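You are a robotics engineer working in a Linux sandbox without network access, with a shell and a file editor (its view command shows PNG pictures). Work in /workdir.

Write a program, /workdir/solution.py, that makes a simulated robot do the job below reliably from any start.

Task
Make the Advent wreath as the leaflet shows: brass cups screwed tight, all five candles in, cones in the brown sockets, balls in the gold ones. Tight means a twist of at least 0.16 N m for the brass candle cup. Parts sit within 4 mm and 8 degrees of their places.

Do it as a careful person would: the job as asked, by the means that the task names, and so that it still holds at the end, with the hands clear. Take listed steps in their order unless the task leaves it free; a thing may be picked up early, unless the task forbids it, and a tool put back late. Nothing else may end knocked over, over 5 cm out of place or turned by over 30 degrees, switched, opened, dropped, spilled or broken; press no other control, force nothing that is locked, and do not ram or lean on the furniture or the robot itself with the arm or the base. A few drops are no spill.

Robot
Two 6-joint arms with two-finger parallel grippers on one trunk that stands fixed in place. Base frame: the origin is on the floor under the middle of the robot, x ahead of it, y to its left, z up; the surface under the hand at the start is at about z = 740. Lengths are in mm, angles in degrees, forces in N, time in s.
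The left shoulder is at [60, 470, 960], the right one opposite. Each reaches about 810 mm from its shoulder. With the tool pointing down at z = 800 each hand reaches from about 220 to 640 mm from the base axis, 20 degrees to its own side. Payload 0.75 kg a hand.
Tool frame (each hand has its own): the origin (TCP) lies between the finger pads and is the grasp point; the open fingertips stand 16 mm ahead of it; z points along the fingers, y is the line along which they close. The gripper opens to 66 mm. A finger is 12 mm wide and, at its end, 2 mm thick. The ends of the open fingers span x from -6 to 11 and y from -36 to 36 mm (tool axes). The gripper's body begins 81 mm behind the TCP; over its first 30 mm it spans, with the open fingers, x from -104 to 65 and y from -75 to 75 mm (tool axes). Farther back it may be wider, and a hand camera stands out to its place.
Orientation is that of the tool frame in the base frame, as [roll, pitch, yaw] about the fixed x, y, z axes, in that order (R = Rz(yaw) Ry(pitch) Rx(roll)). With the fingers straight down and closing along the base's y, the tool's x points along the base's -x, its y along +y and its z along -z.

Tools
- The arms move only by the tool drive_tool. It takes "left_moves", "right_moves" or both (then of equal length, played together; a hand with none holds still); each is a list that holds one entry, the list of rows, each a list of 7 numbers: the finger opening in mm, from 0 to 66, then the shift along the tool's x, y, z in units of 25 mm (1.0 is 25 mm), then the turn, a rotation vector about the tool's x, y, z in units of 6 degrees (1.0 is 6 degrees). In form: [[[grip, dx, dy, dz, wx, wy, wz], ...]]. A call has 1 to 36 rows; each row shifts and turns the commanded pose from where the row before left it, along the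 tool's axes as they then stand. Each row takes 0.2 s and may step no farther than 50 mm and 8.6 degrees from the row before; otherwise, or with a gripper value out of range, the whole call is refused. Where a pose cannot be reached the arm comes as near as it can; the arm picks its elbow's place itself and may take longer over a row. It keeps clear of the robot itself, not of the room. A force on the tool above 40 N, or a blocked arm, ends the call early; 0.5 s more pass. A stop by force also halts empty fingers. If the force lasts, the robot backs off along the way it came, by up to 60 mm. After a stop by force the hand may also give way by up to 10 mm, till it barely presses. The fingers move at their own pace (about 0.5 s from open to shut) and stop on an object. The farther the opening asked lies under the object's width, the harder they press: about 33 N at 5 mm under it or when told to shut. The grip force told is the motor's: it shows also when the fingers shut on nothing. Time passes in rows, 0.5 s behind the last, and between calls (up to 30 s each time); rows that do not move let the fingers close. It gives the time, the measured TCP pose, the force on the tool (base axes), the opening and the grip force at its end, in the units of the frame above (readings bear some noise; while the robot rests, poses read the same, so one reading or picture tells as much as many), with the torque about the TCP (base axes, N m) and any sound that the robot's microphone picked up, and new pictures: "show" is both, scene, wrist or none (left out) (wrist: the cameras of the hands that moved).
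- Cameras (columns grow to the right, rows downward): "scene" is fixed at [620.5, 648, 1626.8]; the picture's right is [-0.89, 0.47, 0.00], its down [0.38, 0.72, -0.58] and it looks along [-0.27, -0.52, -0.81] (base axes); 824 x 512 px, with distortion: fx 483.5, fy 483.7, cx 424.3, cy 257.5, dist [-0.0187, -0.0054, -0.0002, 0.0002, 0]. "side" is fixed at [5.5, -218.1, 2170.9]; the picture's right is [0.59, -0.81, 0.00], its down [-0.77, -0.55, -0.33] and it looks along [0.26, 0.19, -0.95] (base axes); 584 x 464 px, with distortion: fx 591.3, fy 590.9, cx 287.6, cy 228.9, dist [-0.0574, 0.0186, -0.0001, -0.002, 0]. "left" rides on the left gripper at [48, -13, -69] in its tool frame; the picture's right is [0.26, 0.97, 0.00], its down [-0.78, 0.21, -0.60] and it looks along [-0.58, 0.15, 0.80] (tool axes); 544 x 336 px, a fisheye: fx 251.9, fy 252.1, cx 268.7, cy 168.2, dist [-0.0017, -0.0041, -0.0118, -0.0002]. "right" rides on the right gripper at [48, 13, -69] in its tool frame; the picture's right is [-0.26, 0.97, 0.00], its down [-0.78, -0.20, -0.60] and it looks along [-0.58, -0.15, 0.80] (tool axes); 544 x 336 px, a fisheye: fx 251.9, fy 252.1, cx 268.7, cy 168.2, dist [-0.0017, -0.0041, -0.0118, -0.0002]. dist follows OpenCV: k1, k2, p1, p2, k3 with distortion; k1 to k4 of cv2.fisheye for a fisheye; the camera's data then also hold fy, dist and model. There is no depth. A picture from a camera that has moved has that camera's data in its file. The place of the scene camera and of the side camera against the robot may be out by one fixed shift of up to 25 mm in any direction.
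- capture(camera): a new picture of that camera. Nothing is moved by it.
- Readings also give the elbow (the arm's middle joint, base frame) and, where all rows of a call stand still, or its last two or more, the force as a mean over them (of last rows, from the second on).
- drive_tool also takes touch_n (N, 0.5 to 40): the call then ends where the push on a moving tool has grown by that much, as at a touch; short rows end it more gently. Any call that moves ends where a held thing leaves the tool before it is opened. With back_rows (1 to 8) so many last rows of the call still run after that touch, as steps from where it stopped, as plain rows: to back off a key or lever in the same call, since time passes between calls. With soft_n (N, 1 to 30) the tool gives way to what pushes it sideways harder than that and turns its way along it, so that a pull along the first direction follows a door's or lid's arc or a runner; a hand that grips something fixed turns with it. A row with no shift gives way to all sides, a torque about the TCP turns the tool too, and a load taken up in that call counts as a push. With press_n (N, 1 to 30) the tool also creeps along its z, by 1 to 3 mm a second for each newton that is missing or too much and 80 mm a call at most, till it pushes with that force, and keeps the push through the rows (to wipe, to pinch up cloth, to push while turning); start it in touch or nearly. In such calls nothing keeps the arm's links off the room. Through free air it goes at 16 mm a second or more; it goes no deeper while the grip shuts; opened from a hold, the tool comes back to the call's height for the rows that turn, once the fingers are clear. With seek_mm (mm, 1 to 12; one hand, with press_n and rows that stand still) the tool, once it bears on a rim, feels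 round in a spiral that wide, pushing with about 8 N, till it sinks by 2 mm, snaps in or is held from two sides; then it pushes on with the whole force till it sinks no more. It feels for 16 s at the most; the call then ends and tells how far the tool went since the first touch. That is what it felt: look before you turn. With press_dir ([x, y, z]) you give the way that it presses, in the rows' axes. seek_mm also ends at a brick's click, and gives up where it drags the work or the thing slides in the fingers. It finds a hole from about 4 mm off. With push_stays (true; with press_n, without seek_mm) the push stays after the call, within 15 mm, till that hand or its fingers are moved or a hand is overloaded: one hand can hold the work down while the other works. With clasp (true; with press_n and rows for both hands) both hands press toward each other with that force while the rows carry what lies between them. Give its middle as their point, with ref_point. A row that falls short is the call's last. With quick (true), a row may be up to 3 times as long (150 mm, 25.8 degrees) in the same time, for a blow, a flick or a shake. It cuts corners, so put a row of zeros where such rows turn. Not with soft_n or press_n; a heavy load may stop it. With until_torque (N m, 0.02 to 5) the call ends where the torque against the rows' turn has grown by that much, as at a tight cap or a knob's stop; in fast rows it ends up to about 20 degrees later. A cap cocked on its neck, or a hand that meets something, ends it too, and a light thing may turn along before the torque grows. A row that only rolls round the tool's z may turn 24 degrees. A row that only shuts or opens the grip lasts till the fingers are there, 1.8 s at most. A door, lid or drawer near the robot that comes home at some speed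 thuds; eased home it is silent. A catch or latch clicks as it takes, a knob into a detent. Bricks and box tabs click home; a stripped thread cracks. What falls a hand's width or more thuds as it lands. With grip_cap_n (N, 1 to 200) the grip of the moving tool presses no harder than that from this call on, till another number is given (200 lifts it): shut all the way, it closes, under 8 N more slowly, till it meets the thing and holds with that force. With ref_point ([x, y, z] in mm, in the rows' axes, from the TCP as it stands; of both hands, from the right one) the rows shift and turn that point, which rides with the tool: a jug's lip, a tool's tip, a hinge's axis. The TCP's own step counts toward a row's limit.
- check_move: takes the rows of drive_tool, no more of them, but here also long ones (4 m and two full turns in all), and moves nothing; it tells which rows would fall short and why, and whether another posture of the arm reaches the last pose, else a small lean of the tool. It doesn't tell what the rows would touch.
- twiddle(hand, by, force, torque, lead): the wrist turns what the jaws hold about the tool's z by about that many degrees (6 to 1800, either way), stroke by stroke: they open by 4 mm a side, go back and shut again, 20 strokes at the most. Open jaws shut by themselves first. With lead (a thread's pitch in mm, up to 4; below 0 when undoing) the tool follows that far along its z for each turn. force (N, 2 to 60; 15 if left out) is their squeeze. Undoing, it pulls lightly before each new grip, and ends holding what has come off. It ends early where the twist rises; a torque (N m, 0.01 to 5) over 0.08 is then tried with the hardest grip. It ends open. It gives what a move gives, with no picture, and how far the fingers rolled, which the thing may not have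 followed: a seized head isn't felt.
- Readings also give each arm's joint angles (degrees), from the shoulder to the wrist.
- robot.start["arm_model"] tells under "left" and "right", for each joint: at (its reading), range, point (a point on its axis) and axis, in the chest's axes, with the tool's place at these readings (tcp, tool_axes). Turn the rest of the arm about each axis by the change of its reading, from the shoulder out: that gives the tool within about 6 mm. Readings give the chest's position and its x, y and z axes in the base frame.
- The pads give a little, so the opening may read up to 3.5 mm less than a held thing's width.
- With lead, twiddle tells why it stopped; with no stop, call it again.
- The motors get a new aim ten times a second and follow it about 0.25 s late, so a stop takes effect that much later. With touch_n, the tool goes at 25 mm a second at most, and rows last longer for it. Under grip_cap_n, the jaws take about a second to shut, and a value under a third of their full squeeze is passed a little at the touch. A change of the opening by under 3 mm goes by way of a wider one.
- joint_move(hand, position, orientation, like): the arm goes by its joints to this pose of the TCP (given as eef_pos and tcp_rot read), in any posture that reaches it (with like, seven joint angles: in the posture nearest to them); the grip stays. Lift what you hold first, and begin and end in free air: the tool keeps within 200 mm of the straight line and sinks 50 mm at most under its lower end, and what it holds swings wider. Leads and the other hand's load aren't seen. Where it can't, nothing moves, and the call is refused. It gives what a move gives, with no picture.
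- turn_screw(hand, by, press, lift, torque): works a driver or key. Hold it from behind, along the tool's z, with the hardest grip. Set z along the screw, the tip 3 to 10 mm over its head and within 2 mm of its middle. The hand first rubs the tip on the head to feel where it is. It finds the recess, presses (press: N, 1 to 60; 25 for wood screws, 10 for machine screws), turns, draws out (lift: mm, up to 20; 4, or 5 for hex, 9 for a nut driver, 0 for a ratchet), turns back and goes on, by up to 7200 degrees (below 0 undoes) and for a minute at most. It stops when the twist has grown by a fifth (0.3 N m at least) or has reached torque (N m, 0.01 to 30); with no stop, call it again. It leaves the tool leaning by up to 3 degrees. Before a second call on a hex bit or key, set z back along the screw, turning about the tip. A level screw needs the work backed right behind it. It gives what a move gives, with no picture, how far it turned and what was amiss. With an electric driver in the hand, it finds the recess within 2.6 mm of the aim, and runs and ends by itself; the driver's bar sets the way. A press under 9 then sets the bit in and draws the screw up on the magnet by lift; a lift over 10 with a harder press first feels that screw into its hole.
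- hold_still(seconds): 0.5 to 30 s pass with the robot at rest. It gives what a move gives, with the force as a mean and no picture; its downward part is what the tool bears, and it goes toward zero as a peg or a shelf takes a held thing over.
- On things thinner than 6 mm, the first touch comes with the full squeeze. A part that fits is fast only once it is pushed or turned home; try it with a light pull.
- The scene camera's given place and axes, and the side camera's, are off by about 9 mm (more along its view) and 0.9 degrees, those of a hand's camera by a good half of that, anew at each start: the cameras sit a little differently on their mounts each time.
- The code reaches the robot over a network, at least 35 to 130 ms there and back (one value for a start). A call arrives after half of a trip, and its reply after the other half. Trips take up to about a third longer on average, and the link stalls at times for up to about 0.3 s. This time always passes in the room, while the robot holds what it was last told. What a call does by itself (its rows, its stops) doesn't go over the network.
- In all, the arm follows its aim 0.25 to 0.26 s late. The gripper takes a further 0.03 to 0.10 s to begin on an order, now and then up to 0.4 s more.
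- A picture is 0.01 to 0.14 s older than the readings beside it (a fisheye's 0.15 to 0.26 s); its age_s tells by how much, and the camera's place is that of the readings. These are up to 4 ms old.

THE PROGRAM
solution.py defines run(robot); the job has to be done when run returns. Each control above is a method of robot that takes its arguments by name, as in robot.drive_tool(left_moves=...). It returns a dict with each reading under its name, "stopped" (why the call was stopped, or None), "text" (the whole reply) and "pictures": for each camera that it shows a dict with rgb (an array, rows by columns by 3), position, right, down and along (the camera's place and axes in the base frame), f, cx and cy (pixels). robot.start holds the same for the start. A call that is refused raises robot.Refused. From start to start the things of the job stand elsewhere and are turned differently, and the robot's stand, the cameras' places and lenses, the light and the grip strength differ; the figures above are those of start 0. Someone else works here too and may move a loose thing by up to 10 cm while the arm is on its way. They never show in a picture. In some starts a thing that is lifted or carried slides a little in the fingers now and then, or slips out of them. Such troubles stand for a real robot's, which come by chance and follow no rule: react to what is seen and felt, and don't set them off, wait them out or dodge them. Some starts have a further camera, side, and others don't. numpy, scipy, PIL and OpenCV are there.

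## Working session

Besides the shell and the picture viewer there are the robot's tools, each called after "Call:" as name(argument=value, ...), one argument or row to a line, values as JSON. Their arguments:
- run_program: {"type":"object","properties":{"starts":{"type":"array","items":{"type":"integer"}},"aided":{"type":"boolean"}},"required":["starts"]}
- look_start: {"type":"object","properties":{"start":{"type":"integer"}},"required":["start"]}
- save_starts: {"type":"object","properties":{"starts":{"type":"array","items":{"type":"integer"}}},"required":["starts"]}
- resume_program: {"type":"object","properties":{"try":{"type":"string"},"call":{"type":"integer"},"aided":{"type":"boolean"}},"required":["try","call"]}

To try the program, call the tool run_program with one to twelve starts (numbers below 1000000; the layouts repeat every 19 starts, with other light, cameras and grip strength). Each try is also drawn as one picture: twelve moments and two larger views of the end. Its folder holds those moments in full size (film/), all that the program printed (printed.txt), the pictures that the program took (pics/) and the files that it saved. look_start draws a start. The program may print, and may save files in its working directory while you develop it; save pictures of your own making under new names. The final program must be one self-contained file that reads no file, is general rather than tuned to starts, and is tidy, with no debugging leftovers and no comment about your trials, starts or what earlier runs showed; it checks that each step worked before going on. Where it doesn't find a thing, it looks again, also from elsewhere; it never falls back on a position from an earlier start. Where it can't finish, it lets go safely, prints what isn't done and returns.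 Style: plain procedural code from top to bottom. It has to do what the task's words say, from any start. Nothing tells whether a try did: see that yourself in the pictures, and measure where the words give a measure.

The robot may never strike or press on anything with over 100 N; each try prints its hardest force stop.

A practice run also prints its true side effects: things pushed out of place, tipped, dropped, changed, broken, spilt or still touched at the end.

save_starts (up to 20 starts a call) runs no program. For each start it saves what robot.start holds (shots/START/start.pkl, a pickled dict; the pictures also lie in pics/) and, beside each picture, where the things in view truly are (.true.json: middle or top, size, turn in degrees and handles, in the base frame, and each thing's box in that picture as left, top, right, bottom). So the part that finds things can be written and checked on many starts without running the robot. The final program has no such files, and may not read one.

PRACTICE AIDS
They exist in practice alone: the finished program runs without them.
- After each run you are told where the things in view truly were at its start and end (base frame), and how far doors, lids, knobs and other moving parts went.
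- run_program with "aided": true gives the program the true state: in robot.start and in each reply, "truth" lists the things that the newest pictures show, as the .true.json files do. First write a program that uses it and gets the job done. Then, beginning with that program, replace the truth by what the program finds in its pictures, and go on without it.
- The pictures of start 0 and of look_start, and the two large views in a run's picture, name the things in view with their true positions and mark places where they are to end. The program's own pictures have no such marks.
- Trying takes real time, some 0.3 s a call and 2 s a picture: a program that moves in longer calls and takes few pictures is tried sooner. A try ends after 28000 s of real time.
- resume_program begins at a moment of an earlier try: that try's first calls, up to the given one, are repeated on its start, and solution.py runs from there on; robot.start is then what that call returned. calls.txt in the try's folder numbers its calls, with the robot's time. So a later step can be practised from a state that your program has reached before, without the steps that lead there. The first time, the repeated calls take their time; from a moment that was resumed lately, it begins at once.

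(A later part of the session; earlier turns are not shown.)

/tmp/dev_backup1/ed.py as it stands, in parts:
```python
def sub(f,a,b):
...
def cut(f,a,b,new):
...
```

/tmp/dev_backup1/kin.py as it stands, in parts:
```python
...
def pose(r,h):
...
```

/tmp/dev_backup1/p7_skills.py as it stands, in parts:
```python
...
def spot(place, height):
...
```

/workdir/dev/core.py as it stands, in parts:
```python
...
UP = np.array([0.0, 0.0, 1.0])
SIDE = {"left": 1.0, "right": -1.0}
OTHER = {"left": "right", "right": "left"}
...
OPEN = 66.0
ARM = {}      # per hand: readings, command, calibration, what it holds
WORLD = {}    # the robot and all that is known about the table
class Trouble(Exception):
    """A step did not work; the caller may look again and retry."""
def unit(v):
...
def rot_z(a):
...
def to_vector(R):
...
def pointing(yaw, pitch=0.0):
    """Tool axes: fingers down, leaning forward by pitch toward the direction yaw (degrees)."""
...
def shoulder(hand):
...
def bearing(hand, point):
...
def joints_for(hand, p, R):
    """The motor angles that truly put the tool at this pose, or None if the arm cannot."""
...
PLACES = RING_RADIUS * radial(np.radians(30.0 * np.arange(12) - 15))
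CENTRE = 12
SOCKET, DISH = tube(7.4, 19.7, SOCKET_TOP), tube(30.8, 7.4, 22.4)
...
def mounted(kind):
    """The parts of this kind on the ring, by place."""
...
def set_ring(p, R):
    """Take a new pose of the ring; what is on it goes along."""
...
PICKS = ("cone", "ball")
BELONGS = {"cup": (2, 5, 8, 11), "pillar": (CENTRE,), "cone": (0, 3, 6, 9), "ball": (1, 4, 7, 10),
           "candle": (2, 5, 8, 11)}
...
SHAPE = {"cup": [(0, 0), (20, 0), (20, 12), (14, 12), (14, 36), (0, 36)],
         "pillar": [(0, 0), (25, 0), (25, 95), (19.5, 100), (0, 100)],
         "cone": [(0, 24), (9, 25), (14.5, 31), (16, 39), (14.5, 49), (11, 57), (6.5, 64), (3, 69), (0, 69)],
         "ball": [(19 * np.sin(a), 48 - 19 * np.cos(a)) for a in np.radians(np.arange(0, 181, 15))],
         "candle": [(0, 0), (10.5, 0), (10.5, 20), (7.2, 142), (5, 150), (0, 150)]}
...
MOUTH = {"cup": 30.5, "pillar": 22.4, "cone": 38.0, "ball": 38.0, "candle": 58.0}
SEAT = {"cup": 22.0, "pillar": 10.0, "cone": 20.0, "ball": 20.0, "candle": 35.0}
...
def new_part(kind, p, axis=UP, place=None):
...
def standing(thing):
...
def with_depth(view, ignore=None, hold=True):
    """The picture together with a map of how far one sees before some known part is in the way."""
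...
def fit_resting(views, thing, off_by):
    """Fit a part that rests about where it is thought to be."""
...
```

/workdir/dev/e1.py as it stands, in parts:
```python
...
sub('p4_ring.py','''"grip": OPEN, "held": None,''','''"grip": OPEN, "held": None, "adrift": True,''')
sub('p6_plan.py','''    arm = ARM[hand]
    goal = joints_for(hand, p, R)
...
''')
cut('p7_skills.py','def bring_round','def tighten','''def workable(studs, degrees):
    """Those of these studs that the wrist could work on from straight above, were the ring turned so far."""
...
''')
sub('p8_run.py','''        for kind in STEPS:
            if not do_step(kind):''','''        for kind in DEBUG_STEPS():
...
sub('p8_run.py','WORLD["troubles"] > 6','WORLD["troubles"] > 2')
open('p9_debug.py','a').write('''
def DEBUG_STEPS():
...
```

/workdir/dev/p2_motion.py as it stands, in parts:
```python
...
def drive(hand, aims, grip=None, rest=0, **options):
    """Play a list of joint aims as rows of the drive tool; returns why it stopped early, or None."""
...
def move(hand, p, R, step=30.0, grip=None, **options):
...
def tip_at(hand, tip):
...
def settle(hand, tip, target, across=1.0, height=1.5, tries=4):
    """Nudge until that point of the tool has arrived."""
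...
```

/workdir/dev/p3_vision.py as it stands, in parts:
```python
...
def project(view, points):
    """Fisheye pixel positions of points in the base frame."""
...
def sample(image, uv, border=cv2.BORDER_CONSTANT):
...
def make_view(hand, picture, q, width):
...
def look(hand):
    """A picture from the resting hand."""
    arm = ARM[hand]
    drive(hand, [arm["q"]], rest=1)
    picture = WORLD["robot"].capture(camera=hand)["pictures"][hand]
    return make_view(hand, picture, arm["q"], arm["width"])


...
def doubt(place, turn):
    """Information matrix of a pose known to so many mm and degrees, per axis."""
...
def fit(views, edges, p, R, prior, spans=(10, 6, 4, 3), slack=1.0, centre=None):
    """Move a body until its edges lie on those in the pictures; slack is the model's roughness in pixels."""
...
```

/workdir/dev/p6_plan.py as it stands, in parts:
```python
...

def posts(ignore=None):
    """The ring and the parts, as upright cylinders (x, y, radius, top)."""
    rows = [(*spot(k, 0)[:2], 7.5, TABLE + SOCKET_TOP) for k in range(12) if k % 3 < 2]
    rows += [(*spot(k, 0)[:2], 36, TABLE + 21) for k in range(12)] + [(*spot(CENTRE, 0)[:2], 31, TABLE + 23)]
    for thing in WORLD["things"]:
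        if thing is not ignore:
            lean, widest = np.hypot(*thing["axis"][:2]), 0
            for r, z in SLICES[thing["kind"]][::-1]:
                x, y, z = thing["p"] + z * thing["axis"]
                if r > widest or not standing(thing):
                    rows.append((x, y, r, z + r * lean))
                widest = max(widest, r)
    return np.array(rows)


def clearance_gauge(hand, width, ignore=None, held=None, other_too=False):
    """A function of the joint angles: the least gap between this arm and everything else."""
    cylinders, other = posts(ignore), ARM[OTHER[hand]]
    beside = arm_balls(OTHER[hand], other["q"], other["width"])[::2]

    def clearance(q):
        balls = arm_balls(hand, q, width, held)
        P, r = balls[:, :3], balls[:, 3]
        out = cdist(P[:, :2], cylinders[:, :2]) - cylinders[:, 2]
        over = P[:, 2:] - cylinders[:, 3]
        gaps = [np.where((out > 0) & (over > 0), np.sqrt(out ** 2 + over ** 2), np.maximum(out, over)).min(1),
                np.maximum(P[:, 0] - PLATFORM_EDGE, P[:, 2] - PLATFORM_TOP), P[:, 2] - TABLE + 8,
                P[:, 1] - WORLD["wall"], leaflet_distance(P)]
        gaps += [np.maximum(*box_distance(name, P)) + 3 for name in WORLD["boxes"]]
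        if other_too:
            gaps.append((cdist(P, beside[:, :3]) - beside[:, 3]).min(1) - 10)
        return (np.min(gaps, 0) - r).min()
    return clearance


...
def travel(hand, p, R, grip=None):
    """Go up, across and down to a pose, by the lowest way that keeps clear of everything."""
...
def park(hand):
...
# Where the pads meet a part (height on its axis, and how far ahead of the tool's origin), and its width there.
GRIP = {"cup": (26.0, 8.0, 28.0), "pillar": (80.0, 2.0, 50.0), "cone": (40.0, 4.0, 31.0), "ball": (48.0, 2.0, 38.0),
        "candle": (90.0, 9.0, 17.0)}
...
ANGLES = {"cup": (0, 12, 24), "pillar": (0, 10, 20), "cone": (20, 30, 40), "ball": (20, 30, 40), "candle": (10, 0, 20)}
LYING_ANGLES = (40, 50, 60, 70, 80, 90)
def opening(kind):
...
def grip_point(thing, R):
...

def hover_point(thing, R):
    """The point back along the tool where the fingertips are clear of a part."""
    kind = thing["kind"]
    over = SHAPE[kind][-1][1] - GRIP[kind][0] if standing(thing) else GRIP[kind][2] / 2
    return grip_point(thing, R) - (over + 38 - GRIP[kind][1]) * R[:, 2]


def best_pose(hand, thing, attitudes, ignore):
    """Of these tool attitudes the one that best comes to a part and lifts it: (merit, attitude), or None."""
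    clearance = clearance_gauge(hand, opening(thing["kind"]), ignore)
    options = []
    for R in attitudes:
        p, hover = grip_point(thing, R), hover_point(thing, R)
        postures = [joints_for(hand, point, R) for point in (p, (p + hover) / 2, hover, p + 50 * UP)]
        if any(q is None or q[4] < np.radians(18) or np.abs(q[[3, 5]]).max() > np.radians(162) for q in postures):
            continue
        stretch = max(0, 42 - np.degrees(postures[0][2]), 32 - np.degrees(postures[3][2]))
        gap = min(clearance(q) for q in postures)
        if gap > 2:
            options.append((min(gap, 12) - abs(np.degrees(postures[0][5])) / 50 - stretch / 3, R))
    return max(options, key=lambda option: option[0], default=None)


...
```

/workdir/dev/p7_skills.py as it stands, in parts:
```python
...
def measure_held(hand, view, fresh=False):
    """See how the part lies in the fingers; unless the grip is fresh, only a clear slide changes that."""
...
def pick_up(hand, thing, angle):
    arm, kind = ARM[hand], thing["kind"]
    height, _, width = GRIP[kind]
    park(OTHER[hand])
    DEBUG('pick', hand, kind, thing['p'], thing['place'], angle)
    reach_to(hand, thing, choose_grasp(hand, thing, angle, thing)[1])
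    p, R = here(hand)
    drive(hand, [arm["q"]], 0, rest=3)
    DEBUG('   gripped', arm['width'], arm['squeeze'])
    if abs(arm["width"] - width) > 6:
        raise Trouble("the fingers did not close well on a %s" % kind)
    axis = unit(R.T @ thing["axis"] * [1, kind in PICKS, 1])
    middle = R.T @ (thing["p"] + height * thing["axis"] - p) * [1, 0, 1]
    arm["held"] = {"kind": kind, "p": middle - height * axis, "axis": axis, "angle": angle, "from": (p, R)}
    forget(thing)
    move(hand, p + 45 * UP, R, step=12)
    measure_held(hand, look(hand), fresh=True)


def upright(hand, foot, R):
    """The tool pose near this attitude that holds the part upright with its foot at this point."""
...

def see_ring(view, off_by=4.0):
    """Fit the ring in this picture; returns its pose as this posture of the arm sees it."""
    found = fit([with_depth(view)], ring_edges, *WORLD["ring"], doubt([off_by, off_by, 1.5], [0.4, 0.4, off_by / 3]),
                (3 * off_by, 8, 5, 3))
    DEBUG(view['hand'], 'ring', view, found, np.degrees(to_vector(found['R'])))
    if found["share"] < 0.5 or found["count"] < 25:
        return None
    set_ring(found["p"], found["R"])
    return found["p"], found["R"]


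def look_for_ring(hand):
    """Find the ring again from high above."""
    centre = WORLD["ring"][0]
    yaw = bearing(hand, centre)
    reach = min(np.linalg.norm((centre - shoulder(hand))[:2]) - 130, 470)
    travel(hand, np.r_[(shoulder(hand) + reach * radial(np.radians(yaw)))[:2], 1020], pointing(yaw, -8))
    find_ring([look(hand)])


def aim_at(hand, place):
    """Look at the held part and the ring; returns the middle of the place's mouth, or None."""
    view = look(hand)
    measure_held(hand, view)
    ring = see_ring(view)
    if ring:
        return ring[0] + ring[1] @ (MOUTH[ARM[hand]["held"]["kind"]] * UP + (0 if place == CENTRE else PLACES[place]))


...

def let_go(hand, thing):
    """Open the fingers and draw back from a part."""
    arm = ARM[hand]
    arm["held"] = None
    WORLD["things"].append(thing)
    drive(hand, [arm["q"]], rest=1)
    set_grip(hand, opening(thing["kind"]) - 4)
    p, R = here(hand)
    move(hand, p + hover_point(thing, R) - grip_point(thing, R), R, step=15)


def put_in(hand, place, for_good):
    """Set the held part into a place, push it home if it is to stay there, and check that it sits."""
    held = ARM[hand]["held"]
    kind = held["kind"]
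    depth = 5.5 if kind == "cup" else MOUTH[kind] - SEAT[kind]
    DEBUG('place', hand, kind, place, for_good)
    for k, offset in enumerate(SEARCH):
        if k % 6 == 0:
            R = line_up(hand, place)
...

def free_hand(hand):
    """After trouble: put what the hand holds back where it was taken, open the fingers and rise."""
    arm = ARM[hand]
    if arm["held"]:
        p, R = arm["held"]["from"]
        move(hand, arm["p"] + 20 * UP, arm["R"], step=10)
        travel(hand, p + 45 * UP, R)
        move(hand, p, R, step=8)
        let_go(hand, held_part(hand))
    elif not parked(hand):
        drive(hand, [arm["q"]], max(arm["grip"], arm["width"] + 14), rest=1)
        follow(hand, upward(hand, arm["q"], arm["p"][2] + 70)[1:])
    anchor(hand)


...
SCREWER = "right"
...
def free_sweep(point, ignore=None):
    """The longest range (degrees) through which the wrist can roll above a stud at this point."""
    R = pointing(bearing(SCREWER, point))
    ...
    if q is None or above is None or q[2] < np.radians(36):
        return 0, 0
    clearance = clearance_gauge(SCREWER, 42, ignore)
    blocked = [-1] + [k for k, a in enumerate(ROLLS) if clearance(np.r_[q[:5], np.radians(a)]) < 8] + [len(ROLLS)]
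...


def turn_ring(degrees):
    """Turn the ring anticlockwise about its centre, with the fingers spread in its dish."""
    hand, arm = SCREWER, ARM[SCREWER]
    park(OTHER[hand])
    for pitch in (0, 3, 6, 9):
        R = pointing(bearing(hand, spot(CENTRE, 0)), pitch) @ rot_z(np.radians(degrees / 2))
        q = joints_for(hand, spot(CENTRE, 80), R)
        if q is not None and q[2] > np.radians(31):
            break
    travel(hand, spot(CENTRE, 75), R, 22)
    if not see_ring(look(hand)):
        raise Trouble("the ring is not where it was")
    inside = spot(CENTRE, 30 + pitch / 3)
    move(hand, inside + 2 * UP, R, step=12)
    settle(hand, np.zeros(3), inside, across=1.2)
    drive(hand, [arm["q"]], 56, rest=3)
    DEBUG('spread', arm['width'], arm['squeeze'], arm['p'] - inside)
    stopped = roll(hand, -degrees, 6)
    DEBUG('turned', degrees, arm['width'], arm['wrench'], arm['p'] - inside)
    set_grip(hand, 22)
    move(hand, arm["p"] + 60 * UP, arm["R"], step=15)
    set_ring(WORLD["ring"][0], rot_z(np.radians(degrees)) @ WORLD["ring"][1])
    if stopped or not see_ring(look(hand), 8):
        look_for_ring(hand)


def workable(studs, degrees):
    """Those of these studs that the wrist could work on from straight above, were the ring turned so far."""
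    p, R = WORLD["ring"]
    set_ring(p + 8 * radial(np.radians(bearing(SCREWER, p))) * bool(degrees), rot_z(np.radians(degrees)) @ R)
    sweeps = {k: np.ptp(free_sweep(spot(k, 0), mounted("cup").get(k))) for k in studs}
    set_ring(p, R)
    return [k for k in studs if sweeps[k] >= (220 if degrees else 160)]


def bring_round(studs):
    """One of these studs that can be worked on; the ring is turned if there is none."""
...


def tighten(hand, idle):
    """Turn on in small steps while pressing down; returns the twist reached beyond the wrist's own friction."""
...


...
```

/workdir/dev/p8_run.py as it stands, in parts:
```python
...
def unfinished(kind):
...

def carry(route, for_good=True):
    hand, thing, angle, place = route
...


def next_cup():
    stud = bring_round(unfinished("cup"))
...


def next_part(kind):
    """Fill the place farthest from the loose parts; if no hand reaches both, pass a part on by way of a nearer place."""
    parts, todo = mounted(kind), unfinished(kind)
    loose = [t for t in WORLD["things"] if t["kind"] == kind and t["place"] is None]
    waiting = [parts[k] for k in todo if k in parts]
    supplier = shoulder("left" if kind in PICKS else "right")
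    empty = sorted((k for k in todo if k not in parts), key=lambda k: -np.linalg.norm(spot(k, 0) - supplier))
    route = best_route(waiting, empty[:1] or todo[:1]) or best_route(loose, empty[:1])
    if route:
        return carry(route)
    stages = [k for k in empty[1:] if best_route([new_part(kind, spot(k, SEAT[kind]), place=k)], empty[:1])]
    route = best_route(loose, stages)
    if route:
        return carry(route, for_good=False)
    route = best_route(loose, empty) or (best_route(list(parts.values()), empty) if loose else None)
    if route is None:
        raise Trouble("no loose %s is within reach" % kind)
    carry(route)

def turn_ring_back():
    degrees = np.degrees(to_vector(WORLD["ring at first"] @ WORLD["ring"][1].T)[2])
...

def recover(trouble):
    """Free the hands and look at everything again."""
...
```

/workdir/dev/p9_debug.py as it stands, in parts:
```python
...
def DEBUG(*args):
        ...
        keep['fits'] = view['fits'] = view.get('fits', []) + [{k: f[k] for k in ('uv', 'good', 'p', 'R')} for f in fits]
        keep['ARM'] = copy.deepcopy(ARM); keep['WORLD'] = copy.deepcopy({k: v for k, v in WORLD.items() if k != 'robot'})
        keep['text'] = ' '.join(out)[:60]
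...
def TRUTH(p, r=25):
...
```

View /workdir/v/m1.png

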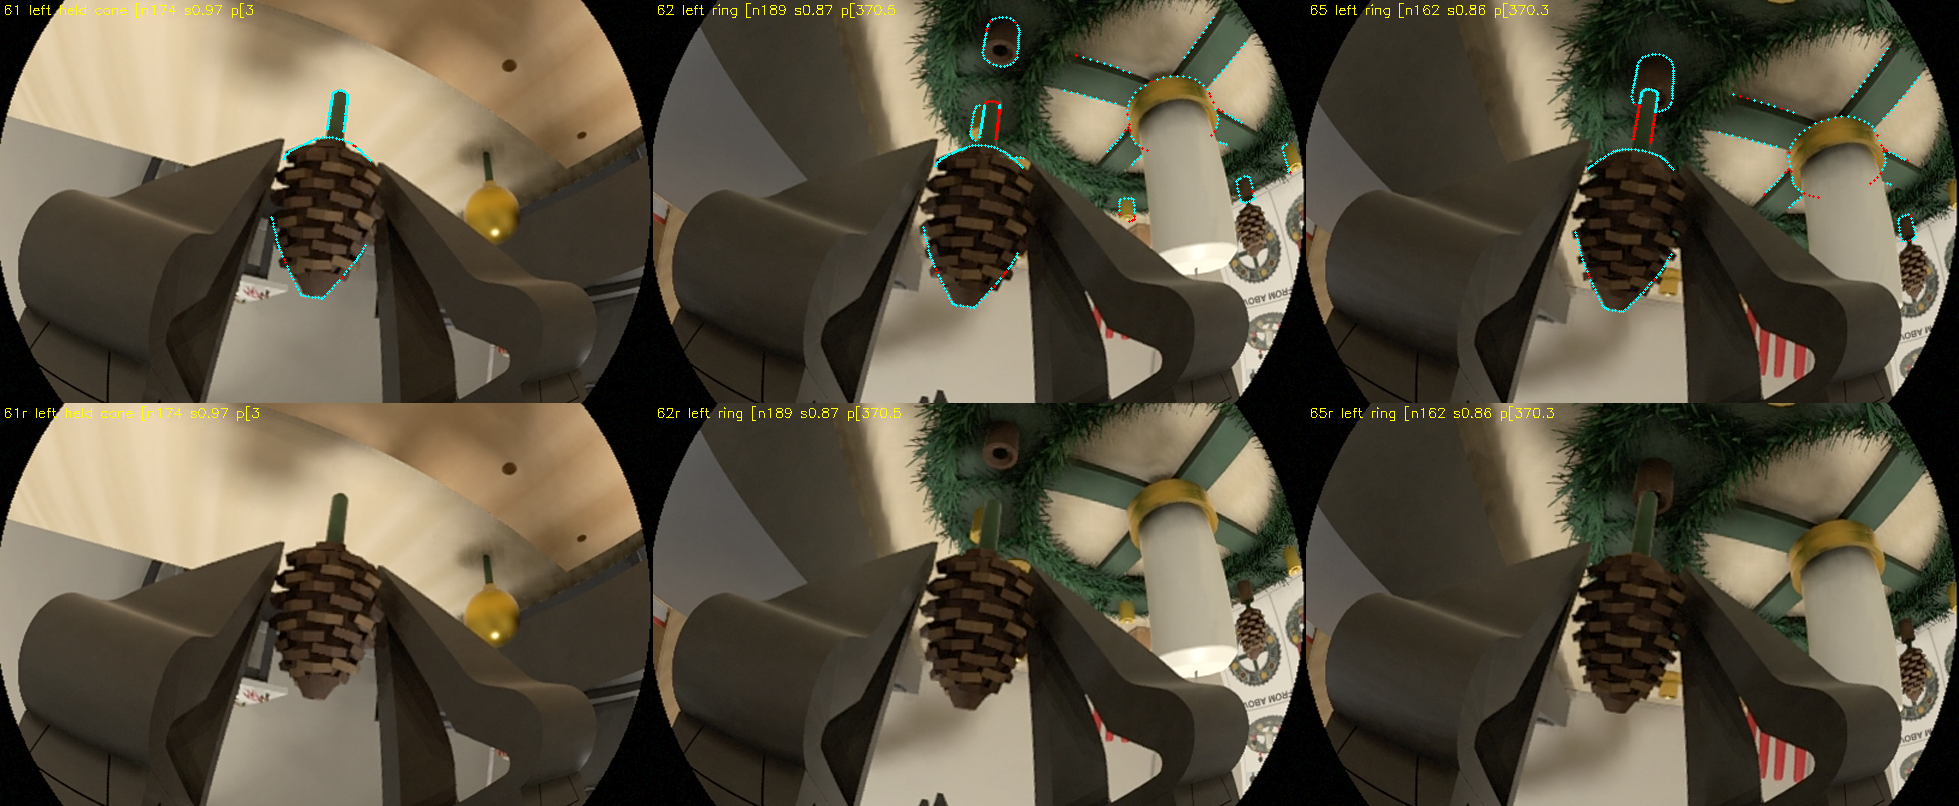

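```bash
cd /workdir/dev; cat > e2.py <<'E'
from ed import *
# planner: several things may be ignored; no endless passing on
sub('p6_plan.py','def posts(ignore=None):','def posts(ignore=()):')
sub('p6_plan.py','        if thing is not ignore:\n            lean','        if not any(thing is t for t in ignore):\n            lean')
sub('p6_plan.py','def clearance_gauge(hand, width, ignore=None,','def clearance_gauge(hand, width, ignore=(),')
sub('p6_plan.py','"cone": (40.0, 4.0, 31.0), "ball": (48.0, 2.0, 38.0)','"cone": (40.0, 5.0, 31.0), "ball": (48.0, 5.0, 38.0)')
cut('p6_plan.py','def best_pose',None,'''def merit(hand, poses, clearance):
    """How well the arm works through these tool poses, the first being the one that needs care; None if it cannot."""
    postures = [joints_for(hand, *pose) for pose in poses]
    if any(q is None or q[4] < np.radians(18) or np.abs(q[[3, 5]]).max() > np.radians(162) for q in postures):
        return None
    gap = min(clearance(q) for q in postures)
    elbow, wrist, spin = np.degrees(postures[0][[2, 4, 5]])
    stretch = max(0, 44 - elbow, 32 - np.degrees(postures[-1][2]))
    return min(gap, 12) - abs(spin) / 50 - stretch / 3 - max(0, 35 - wrist) / 3 if gap > 2 else None


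def best_of(options):
    """The (merit, choice) pair of the highest merit, or None."""
    return max((option for option in options if option[0] is not None), key=lambda option: option[0], default=None)


def grasp_merit(hand, thing, R, clearance):
    p, hover = grip_point(thing, R), hover_point(thing, R)
    return merit(hand, [(point, R) for point in (p, (p + hover) / 2, hover, p + 50 * UP)], clearance)


def attitudes_round(hand, point, angle):
    return [pointing(bearing(hand, point) + turn, angle) for turn in range(-150, 151, 15)]


def choose_grasp(hand, thing, angle, ignore=()):
    """The best attitude of the tool at this angle to a part: (merit, attitude), or None."""
    x, y, z = thing["axis"]
    pitch = angle - np.degrees(np.arccos(z))
    attitudes = attitudes_round(hand, thing["p"], angle) if standing(thing) else \\
        [pointing(np.degrees(np.arctan2(y, x)), pitch)] * bool(abs(pitch) < 50)
    clearance = clearance_gauge(hand, opening(thing["kind"]), (thing, *ignore))
    return best_of((grasp_merit(hand, thing, R, clearance), R) for R in attitudes)


def part_at(kind, place):
    """The part of this kind at a place of the ring, real or imagined."""
    return mounted(kind).get(place) or new_part(kind, spot(place, SEAT[kind]), place=place)


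def best_route(things, places):
    """The best way to take one of these parts to one of these places: (hand, part, angle, place), or None."""
    routes, seatings = [], {}
    for thing in things:
        kind = thing["kind"]
        for hand in SIDE:
            for rank, angle in enumerate(ANGLES[kind] if standing(thing) else LYING_ANGLES):
                grasp = choose_grasp(hand, thing, angle)
                for place in places if grasp else ():
                    key = hand, angle, place, thing["place"]
                    if key not in seatings:
                        seatings[key] = choose_grasp(hand, part_at(kind, place), angle, (thing,))
                    if seatings[key]:
                        merits = grasp[0], seatings[key][0]
                        routes.append((min(merits) + 0.3 * max(merits) - 0.7 * rank, (hand, thing, angle, place)))
    return (best_of(routes) or (None, None))[1]
''')
sub('p7_skills.py','choose_grasp(hand, thing, angle, thing)[1]','choose_grasp(hand, thing, angle)[1]')
sub('p7_skills.py','clearance_gauge(SCREWER, 42, ignore)','clearance_gauge(SCREWER, 42, (ignore,))')
cut('p7_skills.py','def see_ring','def look_for_ring','''def see_ring(view, off_by=4.0):
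    """Fit the ring in this picture and take over its pose; returns whether it was seen."""
    found = fit([with_depth(view)], ring_edges, *WORLD["ring"], doubt([off_by, off_by, 1.0], [0.3, 0.3, off_by / 4]),
                (max(5, 3 * off_by), max(4, 2 * off_by), 4, 3))
    DEBUG(view['hand'], 'ring', view, found, np.degrees(to_vector(found['R'])))
    if found["share"] < 0.5 or found["count"] < 25:
        return False
    set_ring(found["p"], found["R"])
    view["ring"] = found["p"], found["R"]
    return True


''')
cut('p7_skills.py','def aim_at','def let_go','''def mouth_in(view, kind, place):
    """The middle of a place's mouth, as this posture of the arm sees it."""
    p, R = view["ring"]
    return p + R @ (MOUTH[kind] * UP + (0 if place == CENTRE else PLACES[place]))


def landmarks(hand, place, pose):
    """How much of the ring near a place the hand's camera would see from this tool pose."""
    view, (p, R) = ARM[hand]["view"], pose
    points = np.array([spot(k, 30) for k in range(13)])
    uv = project(view, view["tool"][0] + (points - p) @ R @ view["tool"][1].T)
    return sample(view["free"], uv[None])[0] @ (60 / (60 + np.linalg.norm(points - spot(place, 30), axis=1)))


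def choose_seating(hand, place):
    """The tool attitude that best sets the held part into a place, or None."""
    held = ARM[hand]["held"]
    kind, options = held["kind"], []
    clearance = clearance_gauge(hand, opening(kind) - 4)
    for R in attitudes_round(hand, spot(place, 0), np.degrees(np.arctan2(-held["axis"][0], -held["axis"][2]))):
        p, R = upright(hand, spot(place, SEAT[kind]), R)
        back = p - hover_distance(part_at(kind, place)) * R[:, 2]
        above = upright(hand, spot(place, MOUTH[kind] + 30), R)
        worth = merit(hand, [(p, R), ((p + back) / 2, R), (back, R), above], clearance)
        if worth is not None:
            options.append((worth + 2 * min(2.0, landmarks(hand, place, above)), R))
    return (best_of(options) or (None, None))[1]


def line_up(hand, place):
    """Bring the held part upright just above a place; returns the tool's attitude and the place's mouth."""
    kind = ARM[hand]["held"]["kind"]
    for _ in range(3):
        R = choose_seating(hand, place)
        if R is None:
            break
        above = spot(place, MOUTH[kind] + 30)
        aside = upright(hand, above - 25 * unit(R[:, 0] * [1, 1, 0]), R)
        clear = kind == "cup" and merit(hand, [aside], clearance_gauge(hand, 30, held=ARM[hand]["held"]))
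        travel(hand, *(aside if clear else upright(hand, above, R)))
        view = look(hand)
        measure_held(hand, view)
        if see_ring(view):
            mouth = mouth_in(view, kind, place)
            move(hand, *upright(hand, mouth + 20 * UP, R), step=15)
            move(hand, *upright(hand, mouth + 7 * UP, R), step=8)
            return R, mouth
        look_for_ring(hand)
    raise Trouble("the %s could not be lined up with its place" % kind)


def press(hand, force, **options):
    """Push straight down with this force."""
    arm = ARM[hand]
    drive(hand, [], rest=3, press_n=force, press_dir=(-UP @ arm["R"]).tolist(), **options)
    arm.update(command=arm["q"].copy(), adrift=True)
    DEBUG('   press', [l for l in WORLD['robot'].last['text'].split('\\n') if not l.startswith(('t:', 'left_', 'right_', 'chest', 'taken'))])


''')
cut('p7_skills.py','def put_in','def free_hand','''def put_in(hand, place):
    """Set the held part into a place, push it home and check that it sits."""
    held = ARM[hand]["held"]
    kind = held["kind"]
    depth = 5.5 if kind == "cup" else MOUTH[kind] - SEAT[kind]
    DEBUG('place', hand, kind, place)
    for k in range(5):
        R, mouth = line_up(hand, place)
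        view = look(hand)
        measure_held(hand, view)
        if see_ring(view, 1.0):
            mouth = mouth_in(view, kind, place)
        WORLD['n'] = WORLD.get('n', 0) + 1
        offset = rot_z(ARM[hand]["q"][0]) @ [(0, 0, 0), (2.5, 0, 0), (0, 2.5, 0), (-2.5, 0, 0)][WORLD['n'] % 4] * (k == 0)
        settle(hand, held["p"], mouth + offset + 2 * UP, across=0.8)
        DEBUG('   before', offset, tip_at(hand, held["p"]) - mouth)
        press(hand, 8, seek_mm=4)
        reached = mouth[2] - tip_at(hand, held["p"])[2]
        DEBUG('   after', tip_at(hand, held["p"]) - mouth, ARM[hand]['wrench'][:3])
        measure_held(hand, look(hand))
        DEBUG('try', kind, k, reached)
        if reached > 0.6 * depth:
            break
        move(hand, ARM[hand]["p"] + (reached + 25) * UP, ARM[hand]["R"], step=8)
    else:
        raise Trouble("the %s did not go into its place" % kind)
    thing = new_part(kind, spot(place, SEAT[kind] + 3 * (kind == "cup")), place=place)
    let_go(hand, thing)
    view = look(hand)
    see_ring(view)
    found = fit_resting([with_depth(view, thing)], thing, 2.5)
    off, lean = found["p"] - spot(place, SEAT[kind]), np.degrees(np.arccos(found["axis"][2]))
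    DEBUG('placed', kind, view, found, off, lean, TRUTH(thing['p']))
    if found["share"] < 0.35 or np.linalg.norm(off) > 8 or lean > 8:
        raise Trouble("the %s does not sit right" % kind)
    thing["home"] = kind != "cup"


''')
cut('p6_plan.py','def hover_point','def merit','''def hover_distance(thing):
    """How far back along the tool the fingertips are clear of a part."""
    height, ahead, width = GRIP[thing["kind"]]
    return (SHAPE[thing["kind"]][-1][1] - height if standing(thing) else width / 2) + 38 - ahead


def hover_point(thing, R):
    return grip_point(thing, R) - hover_distance(thing) * R[:, 2]


''')
sub('p7_skills.py','move(hand, p + hover_point(thing, R) - grip_point(thing, R), R, step=15)','move(hand, p - hover_distance(thing) * R[:, 2], R, step=15)')
sub('p3_vision.py','''    return make_view(hand, picture, arm["q"], arm["width"])''','''    arm["view"] = make_view(hand, picture, arm["q"], arm["width"])
    return arm["view"]''')
sub('p9_debug.py',"keep['ARM'] = copy.deepcopy(ARM);","keep['ARM'] = copy.deepcopy({h: {k: v for k, v in a.items() if k != 'view'} for h, a in ARM.items()});")
cut('p7_skills.py','def turn_ring','def workable','''def turn_ring(degrees):
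    """Turn the ring anticlockwise about its centre by 60 degrees at most, holding it by its dish."""
    hand, arm = SCREWER, ARM[SCREWER]
    park(OTHER[hand])
    half = rot_z(np.radians(np.clip(degrees, -60, 60) / 2))
    clearance = clearance_gauge(hand, OPEN)
    for pitch in range(0, 21, 4):
        middle = pointing(bearing(hand, spot(CENTRE, 0)), pitch)
        R, end = half.T @ middle, half @ middle
        if (merit(hand, [(spot(CENTRE, 70), A) for A in (R, end)], clearance) or 0) > 9:
            break
    travel(hand, spot(CENTRE, 60), R, OPEN)
    if not see_ring(look(hand)):
        raise Trouble("the ring is not where it was")
    move(hand, spot(CENTRE, 28) - 16 * R[:, 2], R, step=10)
    see_ring(look(hand), 1.0)
    for height in (26, 19, 12):
        settle(hand, 16 * UP, spot(CENTRE, height), across=0.8)
    drive(hand, [arm["q"]], 0, rest=3)
    DEBUG('dish', pitch, arm['width'], arm['squeeze'], tip_at(hand, 16 * UP) - spot(CENTRE, 12))
    if abs(arm["width"] - 2 * DISH[1][0]) > 5:
        raise Trouble("the fingers did not close well on the dish")
    tip = tip_at(hand, 16 * UP)
    move(hand, tip - 16 * end[:, 2], end)
    DEBUG('turned', degrees, arm['width'], arm['wrench'], tip_at(hand, 16 * UP) - tip)
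    drive(hand, [arm["q"]], OPEN, rest=3)
    move(hand, arm["p"] + 45 * UP, arm["R"], step=12)
    set_ring(WORLD["ring"][0], half @ half @ WORLD["ring"][1])
    if not see_ring(look(hand), 10):
        set_ring(WORLD["ring"][0], half.T @ WORLD["ring"][1])
        look_for_ring(hand)


''')
cut('p7_skills.py','def bring_round','def tighten','''def ring_turn():
    return np.degrees(to_vector(WORLD["ring"][1] @ WORLD["ring at first"].T)[2])


def turn_ring_to(degrees):
    """Turn the ring in strokes till it stands at this angle from how it stood at first."""
    for _ in range(6):
        left = (degrees - ring_turn() + 180) % 360 - 180
        if abs(left) < 6:
            return
        turn_ring(left / np.ceil(abs(left) / 61))
    raise Trouble("the ring does not turn")


def bring_round(studs):
    """One of these studs that can be worked on; the ring is turned if there is none."""
    if not workable(studs, 0):
        turn_ring_to(ring_turn() + max(range(-180, 181, 15), key=lambda a: (len(workable(studs, a)), -abs(a))))
    if not workable(studs, 0):
        raise Trouble("no stud is within reach")
    return workable(studs, 0)[0]


''')
cut('p8_run.py','def carry','def next_cup','''def carry(route):
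    hand, thing, angle, place = route
    pick_up(hand, thing, angle)
    put_in(hand, place)


''')
cut('p8_run.py','def next_part','def recover','''def next_part(kind):
    """Fill the place farthest from the loose parts; if no hand reaches both, pass a part on by way of a nearer place."""
    parts, todo = mounted(kind), unfinished(kind)
    loose = [t for t in WORLD["things"] if t["kind"] == kind and t["place"] is None]
    supplier = shoulder("left" if kind in PICKS else "right")
    for place in sorted(todo, key=lambda k: (k not in parts, -np.linalg.norm(spot(k, 0) - supplier))):
        route = best_route([parts[place]] if place in parts else loose, [place])
        if route is None and place not in parts:
            stages = [k for k in BELONGS[kind] if best_route(loose, [k]) and best_route([part_at(kind, k)], [place])]
            route = best_route([parts[k] for k in stages if k in parts], [place]) or best_route(loose, stages)
        if route:
            return carry(route)
    raise Trouble("no loose %s is within reach" % kind)


''')
sub('p8_run.py','turn_ring_back()','turn_ring_to(0)')
E
python3 e2.py; echo "{0:('cup','candle'),3:('cup','candle'),1:('pillar','cone','ball'),2:('pillar','ball','cone'),5:('cone','ball')}" > steps.txt; python3 build.py
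```

```text
unused ['_time', 'slices', 'SOUNDS', 'SEARCH']
```

Call:
run_program(
  starts=[0,3,1,5],
  aided=true,
)

```text
start 0: the program ran to its end; ended at 1287 s after 868 calls; force stops 0; side effects: none; picture: runs/015_start0/film.png
truly, at the start (base frame, mm): fir wreath ring middle [392.0, 12.0, 759.0], turned -179.0 degrees; red candle middle [483.0, -238.0, 821.0], turned -89.0 degrees; pine cone pick middle [226.0, 222.0, 775.0], turned 143.0 degrees; gold ball pick middle [571.0, 417.0, 774.0], turned 174.0 degrees; red candle middle [484.0, -294.0, 821.0], turned -89.0 degrees; pine cone pick middle [267.0, 460.0, 775.0], turned 140.0 degrees; gold ball pick middle [470.0, 220.0, 773.0], turned 137.0 degrees; red candle middle [485.0, -350.0, 821.0], turned -89.0 degrees; pine cone pick middle [430.0, 461.0, 775.0], turned 76.0 degrees; gold ball pick middle [491.0, 511.0, 774.0], turned 16.0 degrees; red candle middle [485.0, -406.0, 821.0], turned -89.0 degrees; pine cone pick middle [351.0, 249.0, 775.0], turned -166.0 degrees; gold ball pick middle [586.0, 323.0, 774.0], turned 10.0 degrees; white pillar candle middle [379.0, -416.0, 790.0], turned 177.0 degrees; brass candle cup middle [407.0, -284.0, 758.0], turned 174.0 degrees; brass candle cup middle [213.0, -312.0, 758.0], turned 160.0 degrees
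truly, at the end (base frame, mm): fir wreath ring middle [426.0, 44.0, 759.0], turned -174.0 degrees; red candle middle [483.0, -238.0, 821.0], turned -90.0 degrees; pine cone pick middle [226.0, 222.0, 775.0], turned 143.0 degrees; gold ball pick middle [571.0, 417.0, 774.0], turned 174.0 degrees; red candle middle [483.0, -294.0, 821.0], turned -90.0 degrees; pine cone pick middle [267.0, 460.0, 775.0], turned 140.0 degrees; gold ball pick middle [470.0, 220.0, 773.0], turned 137.0 degrees; red candle middle [483.0, -349.0, 821.0], turned -89.0 degrees; pine cone pick middle [430.0, 461.0, 775.0], turned 76.0 degrees; gold ball pick middle [491.0, 511.0, 774.0], turned 16.0 degrees; red candle middle [502.0, 139.0, 850.0], turned -45.0 degrees; pine cone pick middle [351.0, 249.0, 775.0], turned -166.0 degrees; gold ball pick middle [586.0, 323.0, 774.0], turned 10.0 degrees; white pillar candle middle [379.0, -416.0, 790.0], turned 177.0 degrees; brass candle cup middle [521.0, -32.0, 780.0], turned 76.0 degrees; brass candle cup middle [331.0, 121.0, 780.0], turned -76.0 degrees
Trouble: the ring does not turn
Trouble: the ring does not turn
Giving up: the candle could not be lined up with its place
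Not done: pillar candle in the dish (1 missing)
Not done: cones in the brown sockets (4 missing)
Not done: balls in the gold sockets (4 missing)
Not done: red candles in the cups (3 missing)

start 3: the program ran to its end; ended at 584 s after 353 calls; force stops 0; side effects: none; picture: runs/015_start3/film.png
truly, at the start (base frame, mm): fir wreath ring middle [426.0, -67.0, 759.0], turned -91.0 degrees; red candle middle [522.0, -272.0, 821.0], turned -88.0 degrees; pine cone pick middle [656.0, 313.0, 775.0], turned -60.0 degrees; gold ball pick middle [568.0, 160.0, 774.0], turned -44.0 degrees; red candle middle [523.0, -328.0, 821.0], turned -88.0 degrees; pine cone pick middle [464.0, 143.0, 775.0], turned 12.0 degrees; gold ball pick middle [293.0, 160.0, 773.0], turned -133.0 degrees; red candle middle [525.0, -384.0, 821.0], turned -88.0 degrees; pine cone pick middle [296.0, 450.0, 775.0], turned -17.0 degrees; gold ball pick middle [682.0, 238.0, 774.0], turned 5.0 degrees; red candle middle [527.0, -440.0, 821.0], turned -88.0 degrees; pine cone pick middle [578.0, 302.0, 775.0], turned -41.0 degrees; gold ball pick middle [275.0, 385.0, 774.0], turned 180.0 degrees; white pillar candle middle [610.0, -386.0, 790.0], turned 49.0 degrees; brass candle cup middle [347.0, -437.0, 758.0], turned -7.0 degrees; brass candle cup middle [417.0, -362.0, 758.0], turned -137.0 degrees
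truly, at the end (base frame, mm): fir wreath ring middle [426.0, -69.0, 759.0], turned -93.0 degrees; red candle middle [522.0, -272.0, 821.0], turned -88.0 degrees; pine cone pick middle [656.0, 313.0, 775.0], turned -60.0 degrees; gold ball pick middle [568.0, 160.0, 774.0], turned -44.0 degrees; red candle middle [523.0, -328.0, 821.0], turned -88.0 degrees; pine cone pick middle [464.0, 143.0, 775.0], turned 12.0 degrees; gold ball pick middle [293.0, 160.0, 773.0], turned -133.0 degrees; red candle middle [525.0, -384.0, 821.0], turned -88.0 degrees; pine cone pick middle [296.0, 450.0, 775.0], turned -17.0 degrees; gold ball pick middle [682.0, 238.0, 774.0], turned 5.0 degrees; red candle middle [527.0, -440.0, 821.0], turned -88.0 degrees; pine cone pick middle [578.0, 302.0, 775.0], turned -41.0 degrees; gold ball pick middle [275.0, 385.0, 774.0], turned 180.0 degrees; white pillar candle middle [610.0, -386.0, 790.0], turned 49.0 degrees; brass candle cup middle [518.0, -157.0, 784.0], turned 43.0 degrees; brass candle cup middle [336.0, -151.0, 780.0], turned -154.0 degrees
Trouble: the cup does not sit right
Trouble: a cup is not where it was thought to be
Giving up: a cup is not where it was thought to be
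Not done: brass cups screwed tight (2 missing)
Not done: pillar candle in the dish (1 missing)
Not done: cones in the brown sockets (4 missing)
Not done: balls in the gold sockets (4 missing)
Not done: red candles in the cups (4 missing)

start 1: the program ran to its end; ended at 578 s after 390 calls; force stops 0; side effects: none; picture: runs/015_start1/film.png
truly, at the start (base frame, mm): fir wreath ring middle [373.0, -17.0, 759.0], turned -90.0 degrees; red candle middle [514.0, -253.0, 821.0], turned -86.0 degrees; pine cone pick middle [456.0, 272.0, 775.0], turned -110.0 degrees; gold ball pick middle [258.0, 209.0, 774.0], turned -5.0 degrees; red candle middle [517.0, -309.0, 821.0], turned -86.0 degrees; pine cone pick middle [572.0, 395.0, 775.0], turned -78.0 degrees; gold ball pick middle [362.0, 184.0, 773.0], turned 106.0 degrees; red candle middle [521.0, -365.0, 821.0], turned -86.0 degrees; pine cone pick middle [587.0, 319.0, 775.0], turned -31.0 degrees; gold ball pick middle [234.0, 465.0, 774.0], turned 49.0 degrees; red candle middle [524.0, -421.0, 821.0], turned -86.0 degrees; pine cone pick middle [356.0, 427.0, 775.0], turned 16.0 degrees; gold ball pick middle [483.0, 196.0, 774.0], turned -138.0 degrees; white pillar candle middle [389.0, -481.0, 790.0], turned -91.0 degrees; brass candle cup middle [239.0, -235.0, 758.0], turned -5.0 degrees; brass candle cup middle [344.0, -350.0, 758.0], turned -170.0 degrees
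truly, at the end (base frame, mm): fir wreath ring middle [373.0, -18.0, 759.0], turned -90.0 degrees; red candle middle [514.0, -253.0, 821.0], turned -86.0 degrees; pine cone pick middle [403.0, 102.0, 795.0], turned -119.0 degrees; gold ball pick middle [253.0, -51.0, 793.0], turned 40.0 degrees; red candle middle [517.0, -309.0, 821.0], turned -86.0 degrees; pine cone pick middle [342.0, -138.0, 795.0], turned -170.0 degrees; gold ball pick middle [404.0, -133.0, 793.0], turned 132.0 degrees; red candle middle [521.0, -365.0, 821.0], turned -86.0 degrees; pine cone pick middle [492.0, -51.0, 795.0], turned -110.0 degrees; gold ball pick middle [339.0, 101.0, 793.0], turned -93.0 degrees; red candle middle [524.0, -421.0, 821.0], turned -86.0 degrees; pine cone pick middle [253.0, 16.0, 795.0], turned -171.0 degrees; gold ball pick middle [489.0, 12.0, 793.0], turned 167.0 degrees; white pillar candle middle [373.0, -18.0, 801.0], turned -34.0 degrees; brass candle cup middle [239.0, -235.0, 758.0], turned -5.0 degrees; brass candle cup middle [344.0, -350.0, 758.0], turned -170.0 degrees
Not done: brass cups screwed tight (4 missing)
Not done: red candles in the cups (4 missing)

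start 5: the program ran to its end; ended at 804 s after 521 calls; force stops 0; side effects: none; picture: runs/015_start5/film.png
truly, at the start (base frame, mm): fir wreath ring middle [409.0, -99.0, 759.0], turned -93.0 degrees; red candle middle [523.0, -326.0, 821.0], turned -90.0 degrees; pine cone pick middle [522.0, 344.0, 775.0], turned -93.0 degrees; gold ball pick middle [453.0, 329.0, 774.0], turned -2.0 degrees; red candle middle [524.0, -382.0, 821.0], turned -90.0 degrees; pine cone pick middle [380.0, 110.0, 775.0], turned -4.0 degrees; gold ball pick middle [317.0, 132.0, 753.0], turned 64.0 degrees; red candle middle [524.0, -438.0, 821.0], turned -90.0 degrees; pine cone pick middle [339.0, 391.0, 775.0], turned 122.0 degrees; gold ball pick middle [602.0, 152.0, 774.0], turned 135.0 degrees; red candle middle [524.0, -494.0, 821.0], turned -90.0 degrees; pine cone pick middle [328.0, 330.0, 775.0], turned 87.0 degrees; gold ball pick middle [612.0, 261.0, 774.0], turned 6.0 degrees; white pillar candle middle [289.0, -610.0, 790.0], turned 62.0 degrees; brass candle cup middle [314.0, -317.0, 758.0], turned 107.0 degrees; brass candle cup middle [398.0, -604.0, 758.0], turned -92.0 degrees
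truly, at the end (base frame, mm): fir wreath ring middle [411.0, -98.0, 759.0], turned -96.0 degrees; red candle middle [523.0, -326.0, 821.0], turned -90.0 degrees; pine cone pick middle [368.0, -210.0, 795.0], turned 129.0 degrees; gold ball pick middle [414.0, 22.0, 800.0], turned -38.0 degrees; red candle middle [524.0, -382.0, 821.0], turned -90.0 degrees; pine cone pick middle [525.0, -141.0, 795.0], turned 34.0 degrees; gold ball pick middle [431.0, -219.0, 793.0], turned 162.0 degrees; red candle middle [524.0, -438.0, 821.0], turned -90.0 degrees; pine cone pick middle [297.0, -56.0, 795.0], turned -20.0 degrees; gold ball pick middle [534.0, -80.0, 793.0], turned 70.0 degrees; red candle middle [524.0, -494.0, 821.0], turned -90.0 degrees; pine cone pick middle [458.0, 14.0, 795.0], turned -57.0 degrees; gold ball pick middle [290.0, -114.0, 793.0], turned -42.0 degrees; white pillar candle middle [289.0, -610.0, 790.0], turned 62.0 degrees; brass candle cup middle [314.0, -317.0, 758.0], turned 107.0 degrees; brass candle cup middle [398.0, -604.0, 758.0], turned -92.0 degrees
Trouble: the ball does not sit right
Trouble: a ball is not where it was thought to be
Giving up: the ball does not sit right
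Not done: brass cups screwed tight (4 missing)
Not done: pillar candle in the dish (1 missing)
Not done: balls in the gold sockets (1 missing)
Not done: red candles in the cups (4 missing)
```

```bash
cd /workdir/dev; grep -m3 ' press' ../runs/015_start1/debug.txt | cut -c1-420; for s in 1 5 0 3; do echo == $s; ./lg 015_start$s 'routes|box|leaflet| ring |locate|stroke|twists|tight|gripped|dish|turned' 420 | awk '/ place /{k=$5 $6; h=substr($4,1,1)} /before/{split($2,a,"t"); t0=a[2]; $1=$2=$3=""; b=$0} / press/{split($2,a,"t"); dt=a[2]-t0; p=$0; sub(/.*press /,"",p); gsub(/[a-z_]+ hand|the |since first touch/,"",p)} /after/{$1=$2=$3=""; af=$0} /held/{s=($0~/SLID/)?"SLID":""} / try /{print $1,h,k,"t"$5,b,"->",af,dt"s",s,substr(p,1,0)} /TROUBLE/{print}' | sed -E 's/ +/ /g; s/([0-9]\.[0-9])[0-9]/\1/g' | cut -c1-140; done
```

```text
c120 t178     press ["right joints allow a turn about the tool's z of: [170.0, -170.0]", 'the right tool went since the first touch: [1.6, 2.5, -0.6]']
c133 t190     press ["right joints allow a turn about the tool's z of: [170.0, -170.0]", 'the right tool went since the first touch: [-0.1, 0.5, -8.0]', 'stopped in row 3 (right hand): it sank and bears again, or is held from two sides; the commanded pose is now the measured one']
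c164 t229     press ["left joints allow a turn about the tool's z of: [170.0, -180.0]", 'the left tool went since the first touch: [3.0, -3.3, -18.1]', 'stopped in row 3 (left hand): it sank and bears again, or is held from two sides; the commanded pose is now the measured one']
== 1
c122 r pillar12 t0 [1.4 2.0 0. ] [1.5 1.8 1.4] -> [7.2 10.4 -1.7] [3.9 2.9 9.4] 18s SLID 
c135 r pillar12 t1 [-0. 0. 0.] [-0.0 -0.5 1.7] -> [1.2 1.5 -10.0] [-2.1 -1.5 -0.3] 2s SLID 
c166 l cone0 t0 [-1.6 1.9 0. ] [-1.1 1.7 2.5] -> [2.4 -2.7 -17.6] [1.7 -1.5 2.3] 4s 
c197 l cone9 t0 [0. 0. 0.] [0.1 -0.9 3.9] -> [2.3 -5.8 -22.2] [2.3 -3.4 8.2] 19s SLID 
c225 l cone3 t0 [1.8 -1.6 0. ] [1.4 -1.9 1.4] -> [3.2 -6.4 -18.6] [-1.4 0.4 4.8] 4s SLID 
c256 l cone6 t0 [2.1 1.2 0. ] [3.1 1.6 2.1] -> [-1.2 0.9 -22.1] [-0.1 -0.6 0.4] 16s SLID 
c287 r ball10 t0 [-2.1 -1.2 0. ] [-1.5 -1.4 1.4] -> [1.5 5.6 -20.0] [0.4 0.2 7.6] 19s SLID 
c319 l ball1 t0 [0. 0. 0.] [0.9 -0.5 3.4] -> [1.3 -1.7 -21.2 ] [10.3 -6.4 7.6] 19s SLID 
c348 l ball7 t0 [0.9 -2.3 0. ] [1.0 -1.8 2.2 ] -> [1.2 -5.8 -21.1] [-0.7 5. 11.4] 19s SLID 
c380 l ball4 t0 [2.1 1.3 0. ] [0.8 1.3 1.7 ] -> [5.6 -0.6 -19.1] [-0.4 -0.4 5.2] 4s 
== 5
c121 r cone0 t0 [2.2 1.1 0. ] [2.2 1.7 1.3] -> [8.9 7.5 -2.8] [-3.7 -3.4 8.8] 18s SLID 
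c134 r cone0 t1 [-0. 0. 0.] [-0.7 0.2 1.5] -> [0.0 1.8 -20.0] [-2.6 -2.3 10.3] 18s SLID 
c163 l cone3 t0 [-1.5 1.9 0. ] [-2.0 2.0 1.8] -> [2.1 -1.8 -20.2] [-2.4 -1.1 8.9] 18s SLID 
c193 r cone9 t0 [0. 0. 0.] [-0.3 0.6 1.2] -> [3.2 1.3 -18.7] [-1.9 -0.9 3. ] 4s SLID 
c225 l cone3 t0 [1.5 -1.9 0. ] [1.9 -2.4 1.7] -> [9. -7.5 -3.5] [-0.1 -0.7 6.8] 18s SLID 
c241 l cone3 t1 [0. 0. 0.] [0.8 -0.5 3.1 ] -> [1.5 -4.4 -18.3] [-0.9 2. 3.2] 5s 
c271 l cone6 t0 [-0.9 2.3 0. ] [-0.6 1.8 3.4 ] -> [0.2 -0.1 -20.9] [4.4 -8.4 9.1] 19s SLID 
c302 r ball10 t0 [0. 0. 0.] [-0.3 0.4 1.4] -> [2.8 -1.3 -21.0] [-4.8 -1.9 10.2] 18s SLID 
c335 l ball1 t0 [1.5 -1.9 0. ] [1.7 -1.8 2.7 ] -> [5.5 -5. -20.3] [3. -2.2 8.4] 19s SLID 
c363 l ball7 t0 [2.3 0.9 0. ] [2.5 0.6 2.5] -> [2.5 -6.0 -19.6] [2. -2.3 5. ] 4s SLID 
c396 l ball4 t0 [-1.4 2.0 0. ] [-1.9 2.1 2.5] -> [7.9 -4.6 -20.3] [0.2 -3.9 8.5] 20s SLID 
c401 t627 TROUBLE the ball does not sit right
c446 t694 TROUBLE a ball is not where it was thought to be
c511 l ball4 t0 [0. 0. 0.] [-0.2 0.6 1.9] -> [12.5 -0.8 -11.0] [0. 1.2 -0.4] 4s 
== 0
c120 r cup8 t0 [1.3 2.1 0. ] [2.0 2.4 2.2] -> [0.2 0.7 -5.0] [0. -0.8 2.8] 5s 
c187 r cup11 t0 [-1.7 1.8 0. ] [-1.9 1.4 3.1] -> [0.4 0.9 -6.1] [-2.7 -1.9 -1.4] 6s SLID 
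c433 r cup2 t0 [-0.9 -2.2 0. ] [-1.5 -2.7 1.3] -> [0.5 1.2 -6.7] [0.3 -3.7 10.1] 18s SLID 
c496 r cup5 t0 [0. 0. 0.] [0.1 0.2 1.9] -> [0.9 0.6 -6.1] [1.6 -4.4 10.4] 18s SLID 
c749 r candle8 t0 [1.4 2.0 0. ] [1.8 1.6 1.6] -> [6.7 8.7 -21.9] [5. 4.1 9.9] 19s SLID 
c780 l candle2 t0 [1.5 1.9 0. ] [1.4 2.1 2.7] -> [8.4 -2.8 -2.6] [-4. 1.8 7.6] 18s SLID 
c795 l candle2 t1 [-0. 0. 0.] [-0.0 0.0 2.4] -> [4.0 -3.1 -10.7] [0.8 -1.1 9.9] 18s SLID 
c811 l candle2 t2 [0. 0. 0.] [0.8 -0.6 4.1] -> [-0.5 0.4 -7.9] [-2.1 3.1 7. ] 18s SLID 
c827 l candle2 t3 [0. -0. 0.] [1.1 0.4 3.8] -> [0.2 -0.3 -1.6] [6.7 -1.8 10.1] 17s 
c841 l candle2 t4 [0. 0. 0.] [0.3 0.1 3.3] -> [11.4 -5.3 -31.0] [1.3 -0.4 9.8] 20s 
== 3
c119 r cup8 t0 [1.6 1.8 0. ] [1.6 1.9 2.9] -> [0.9 0.7 -7.1] [-0.9 0. -0.8] 12s SLID 
c188 r cup11 t0 [-1.4 2.0 0. ] [0.3 2.9 5.1] -> [0.1 0.3 -6.0] [-0.3 -0.9 1. ] 9s SLID 
c193 t298 TROUBLE the cup does not sit right
c238 t370 TROUBLE a cup is not where it was thought to be
c302 r cup5 t0 [-1.2 -2.1 0. ] [-1.6 -1.8 0.9] -> [-0.4 -1.1 -7.7] [-3.7 -5.9 11.6] 18s SLID 
```

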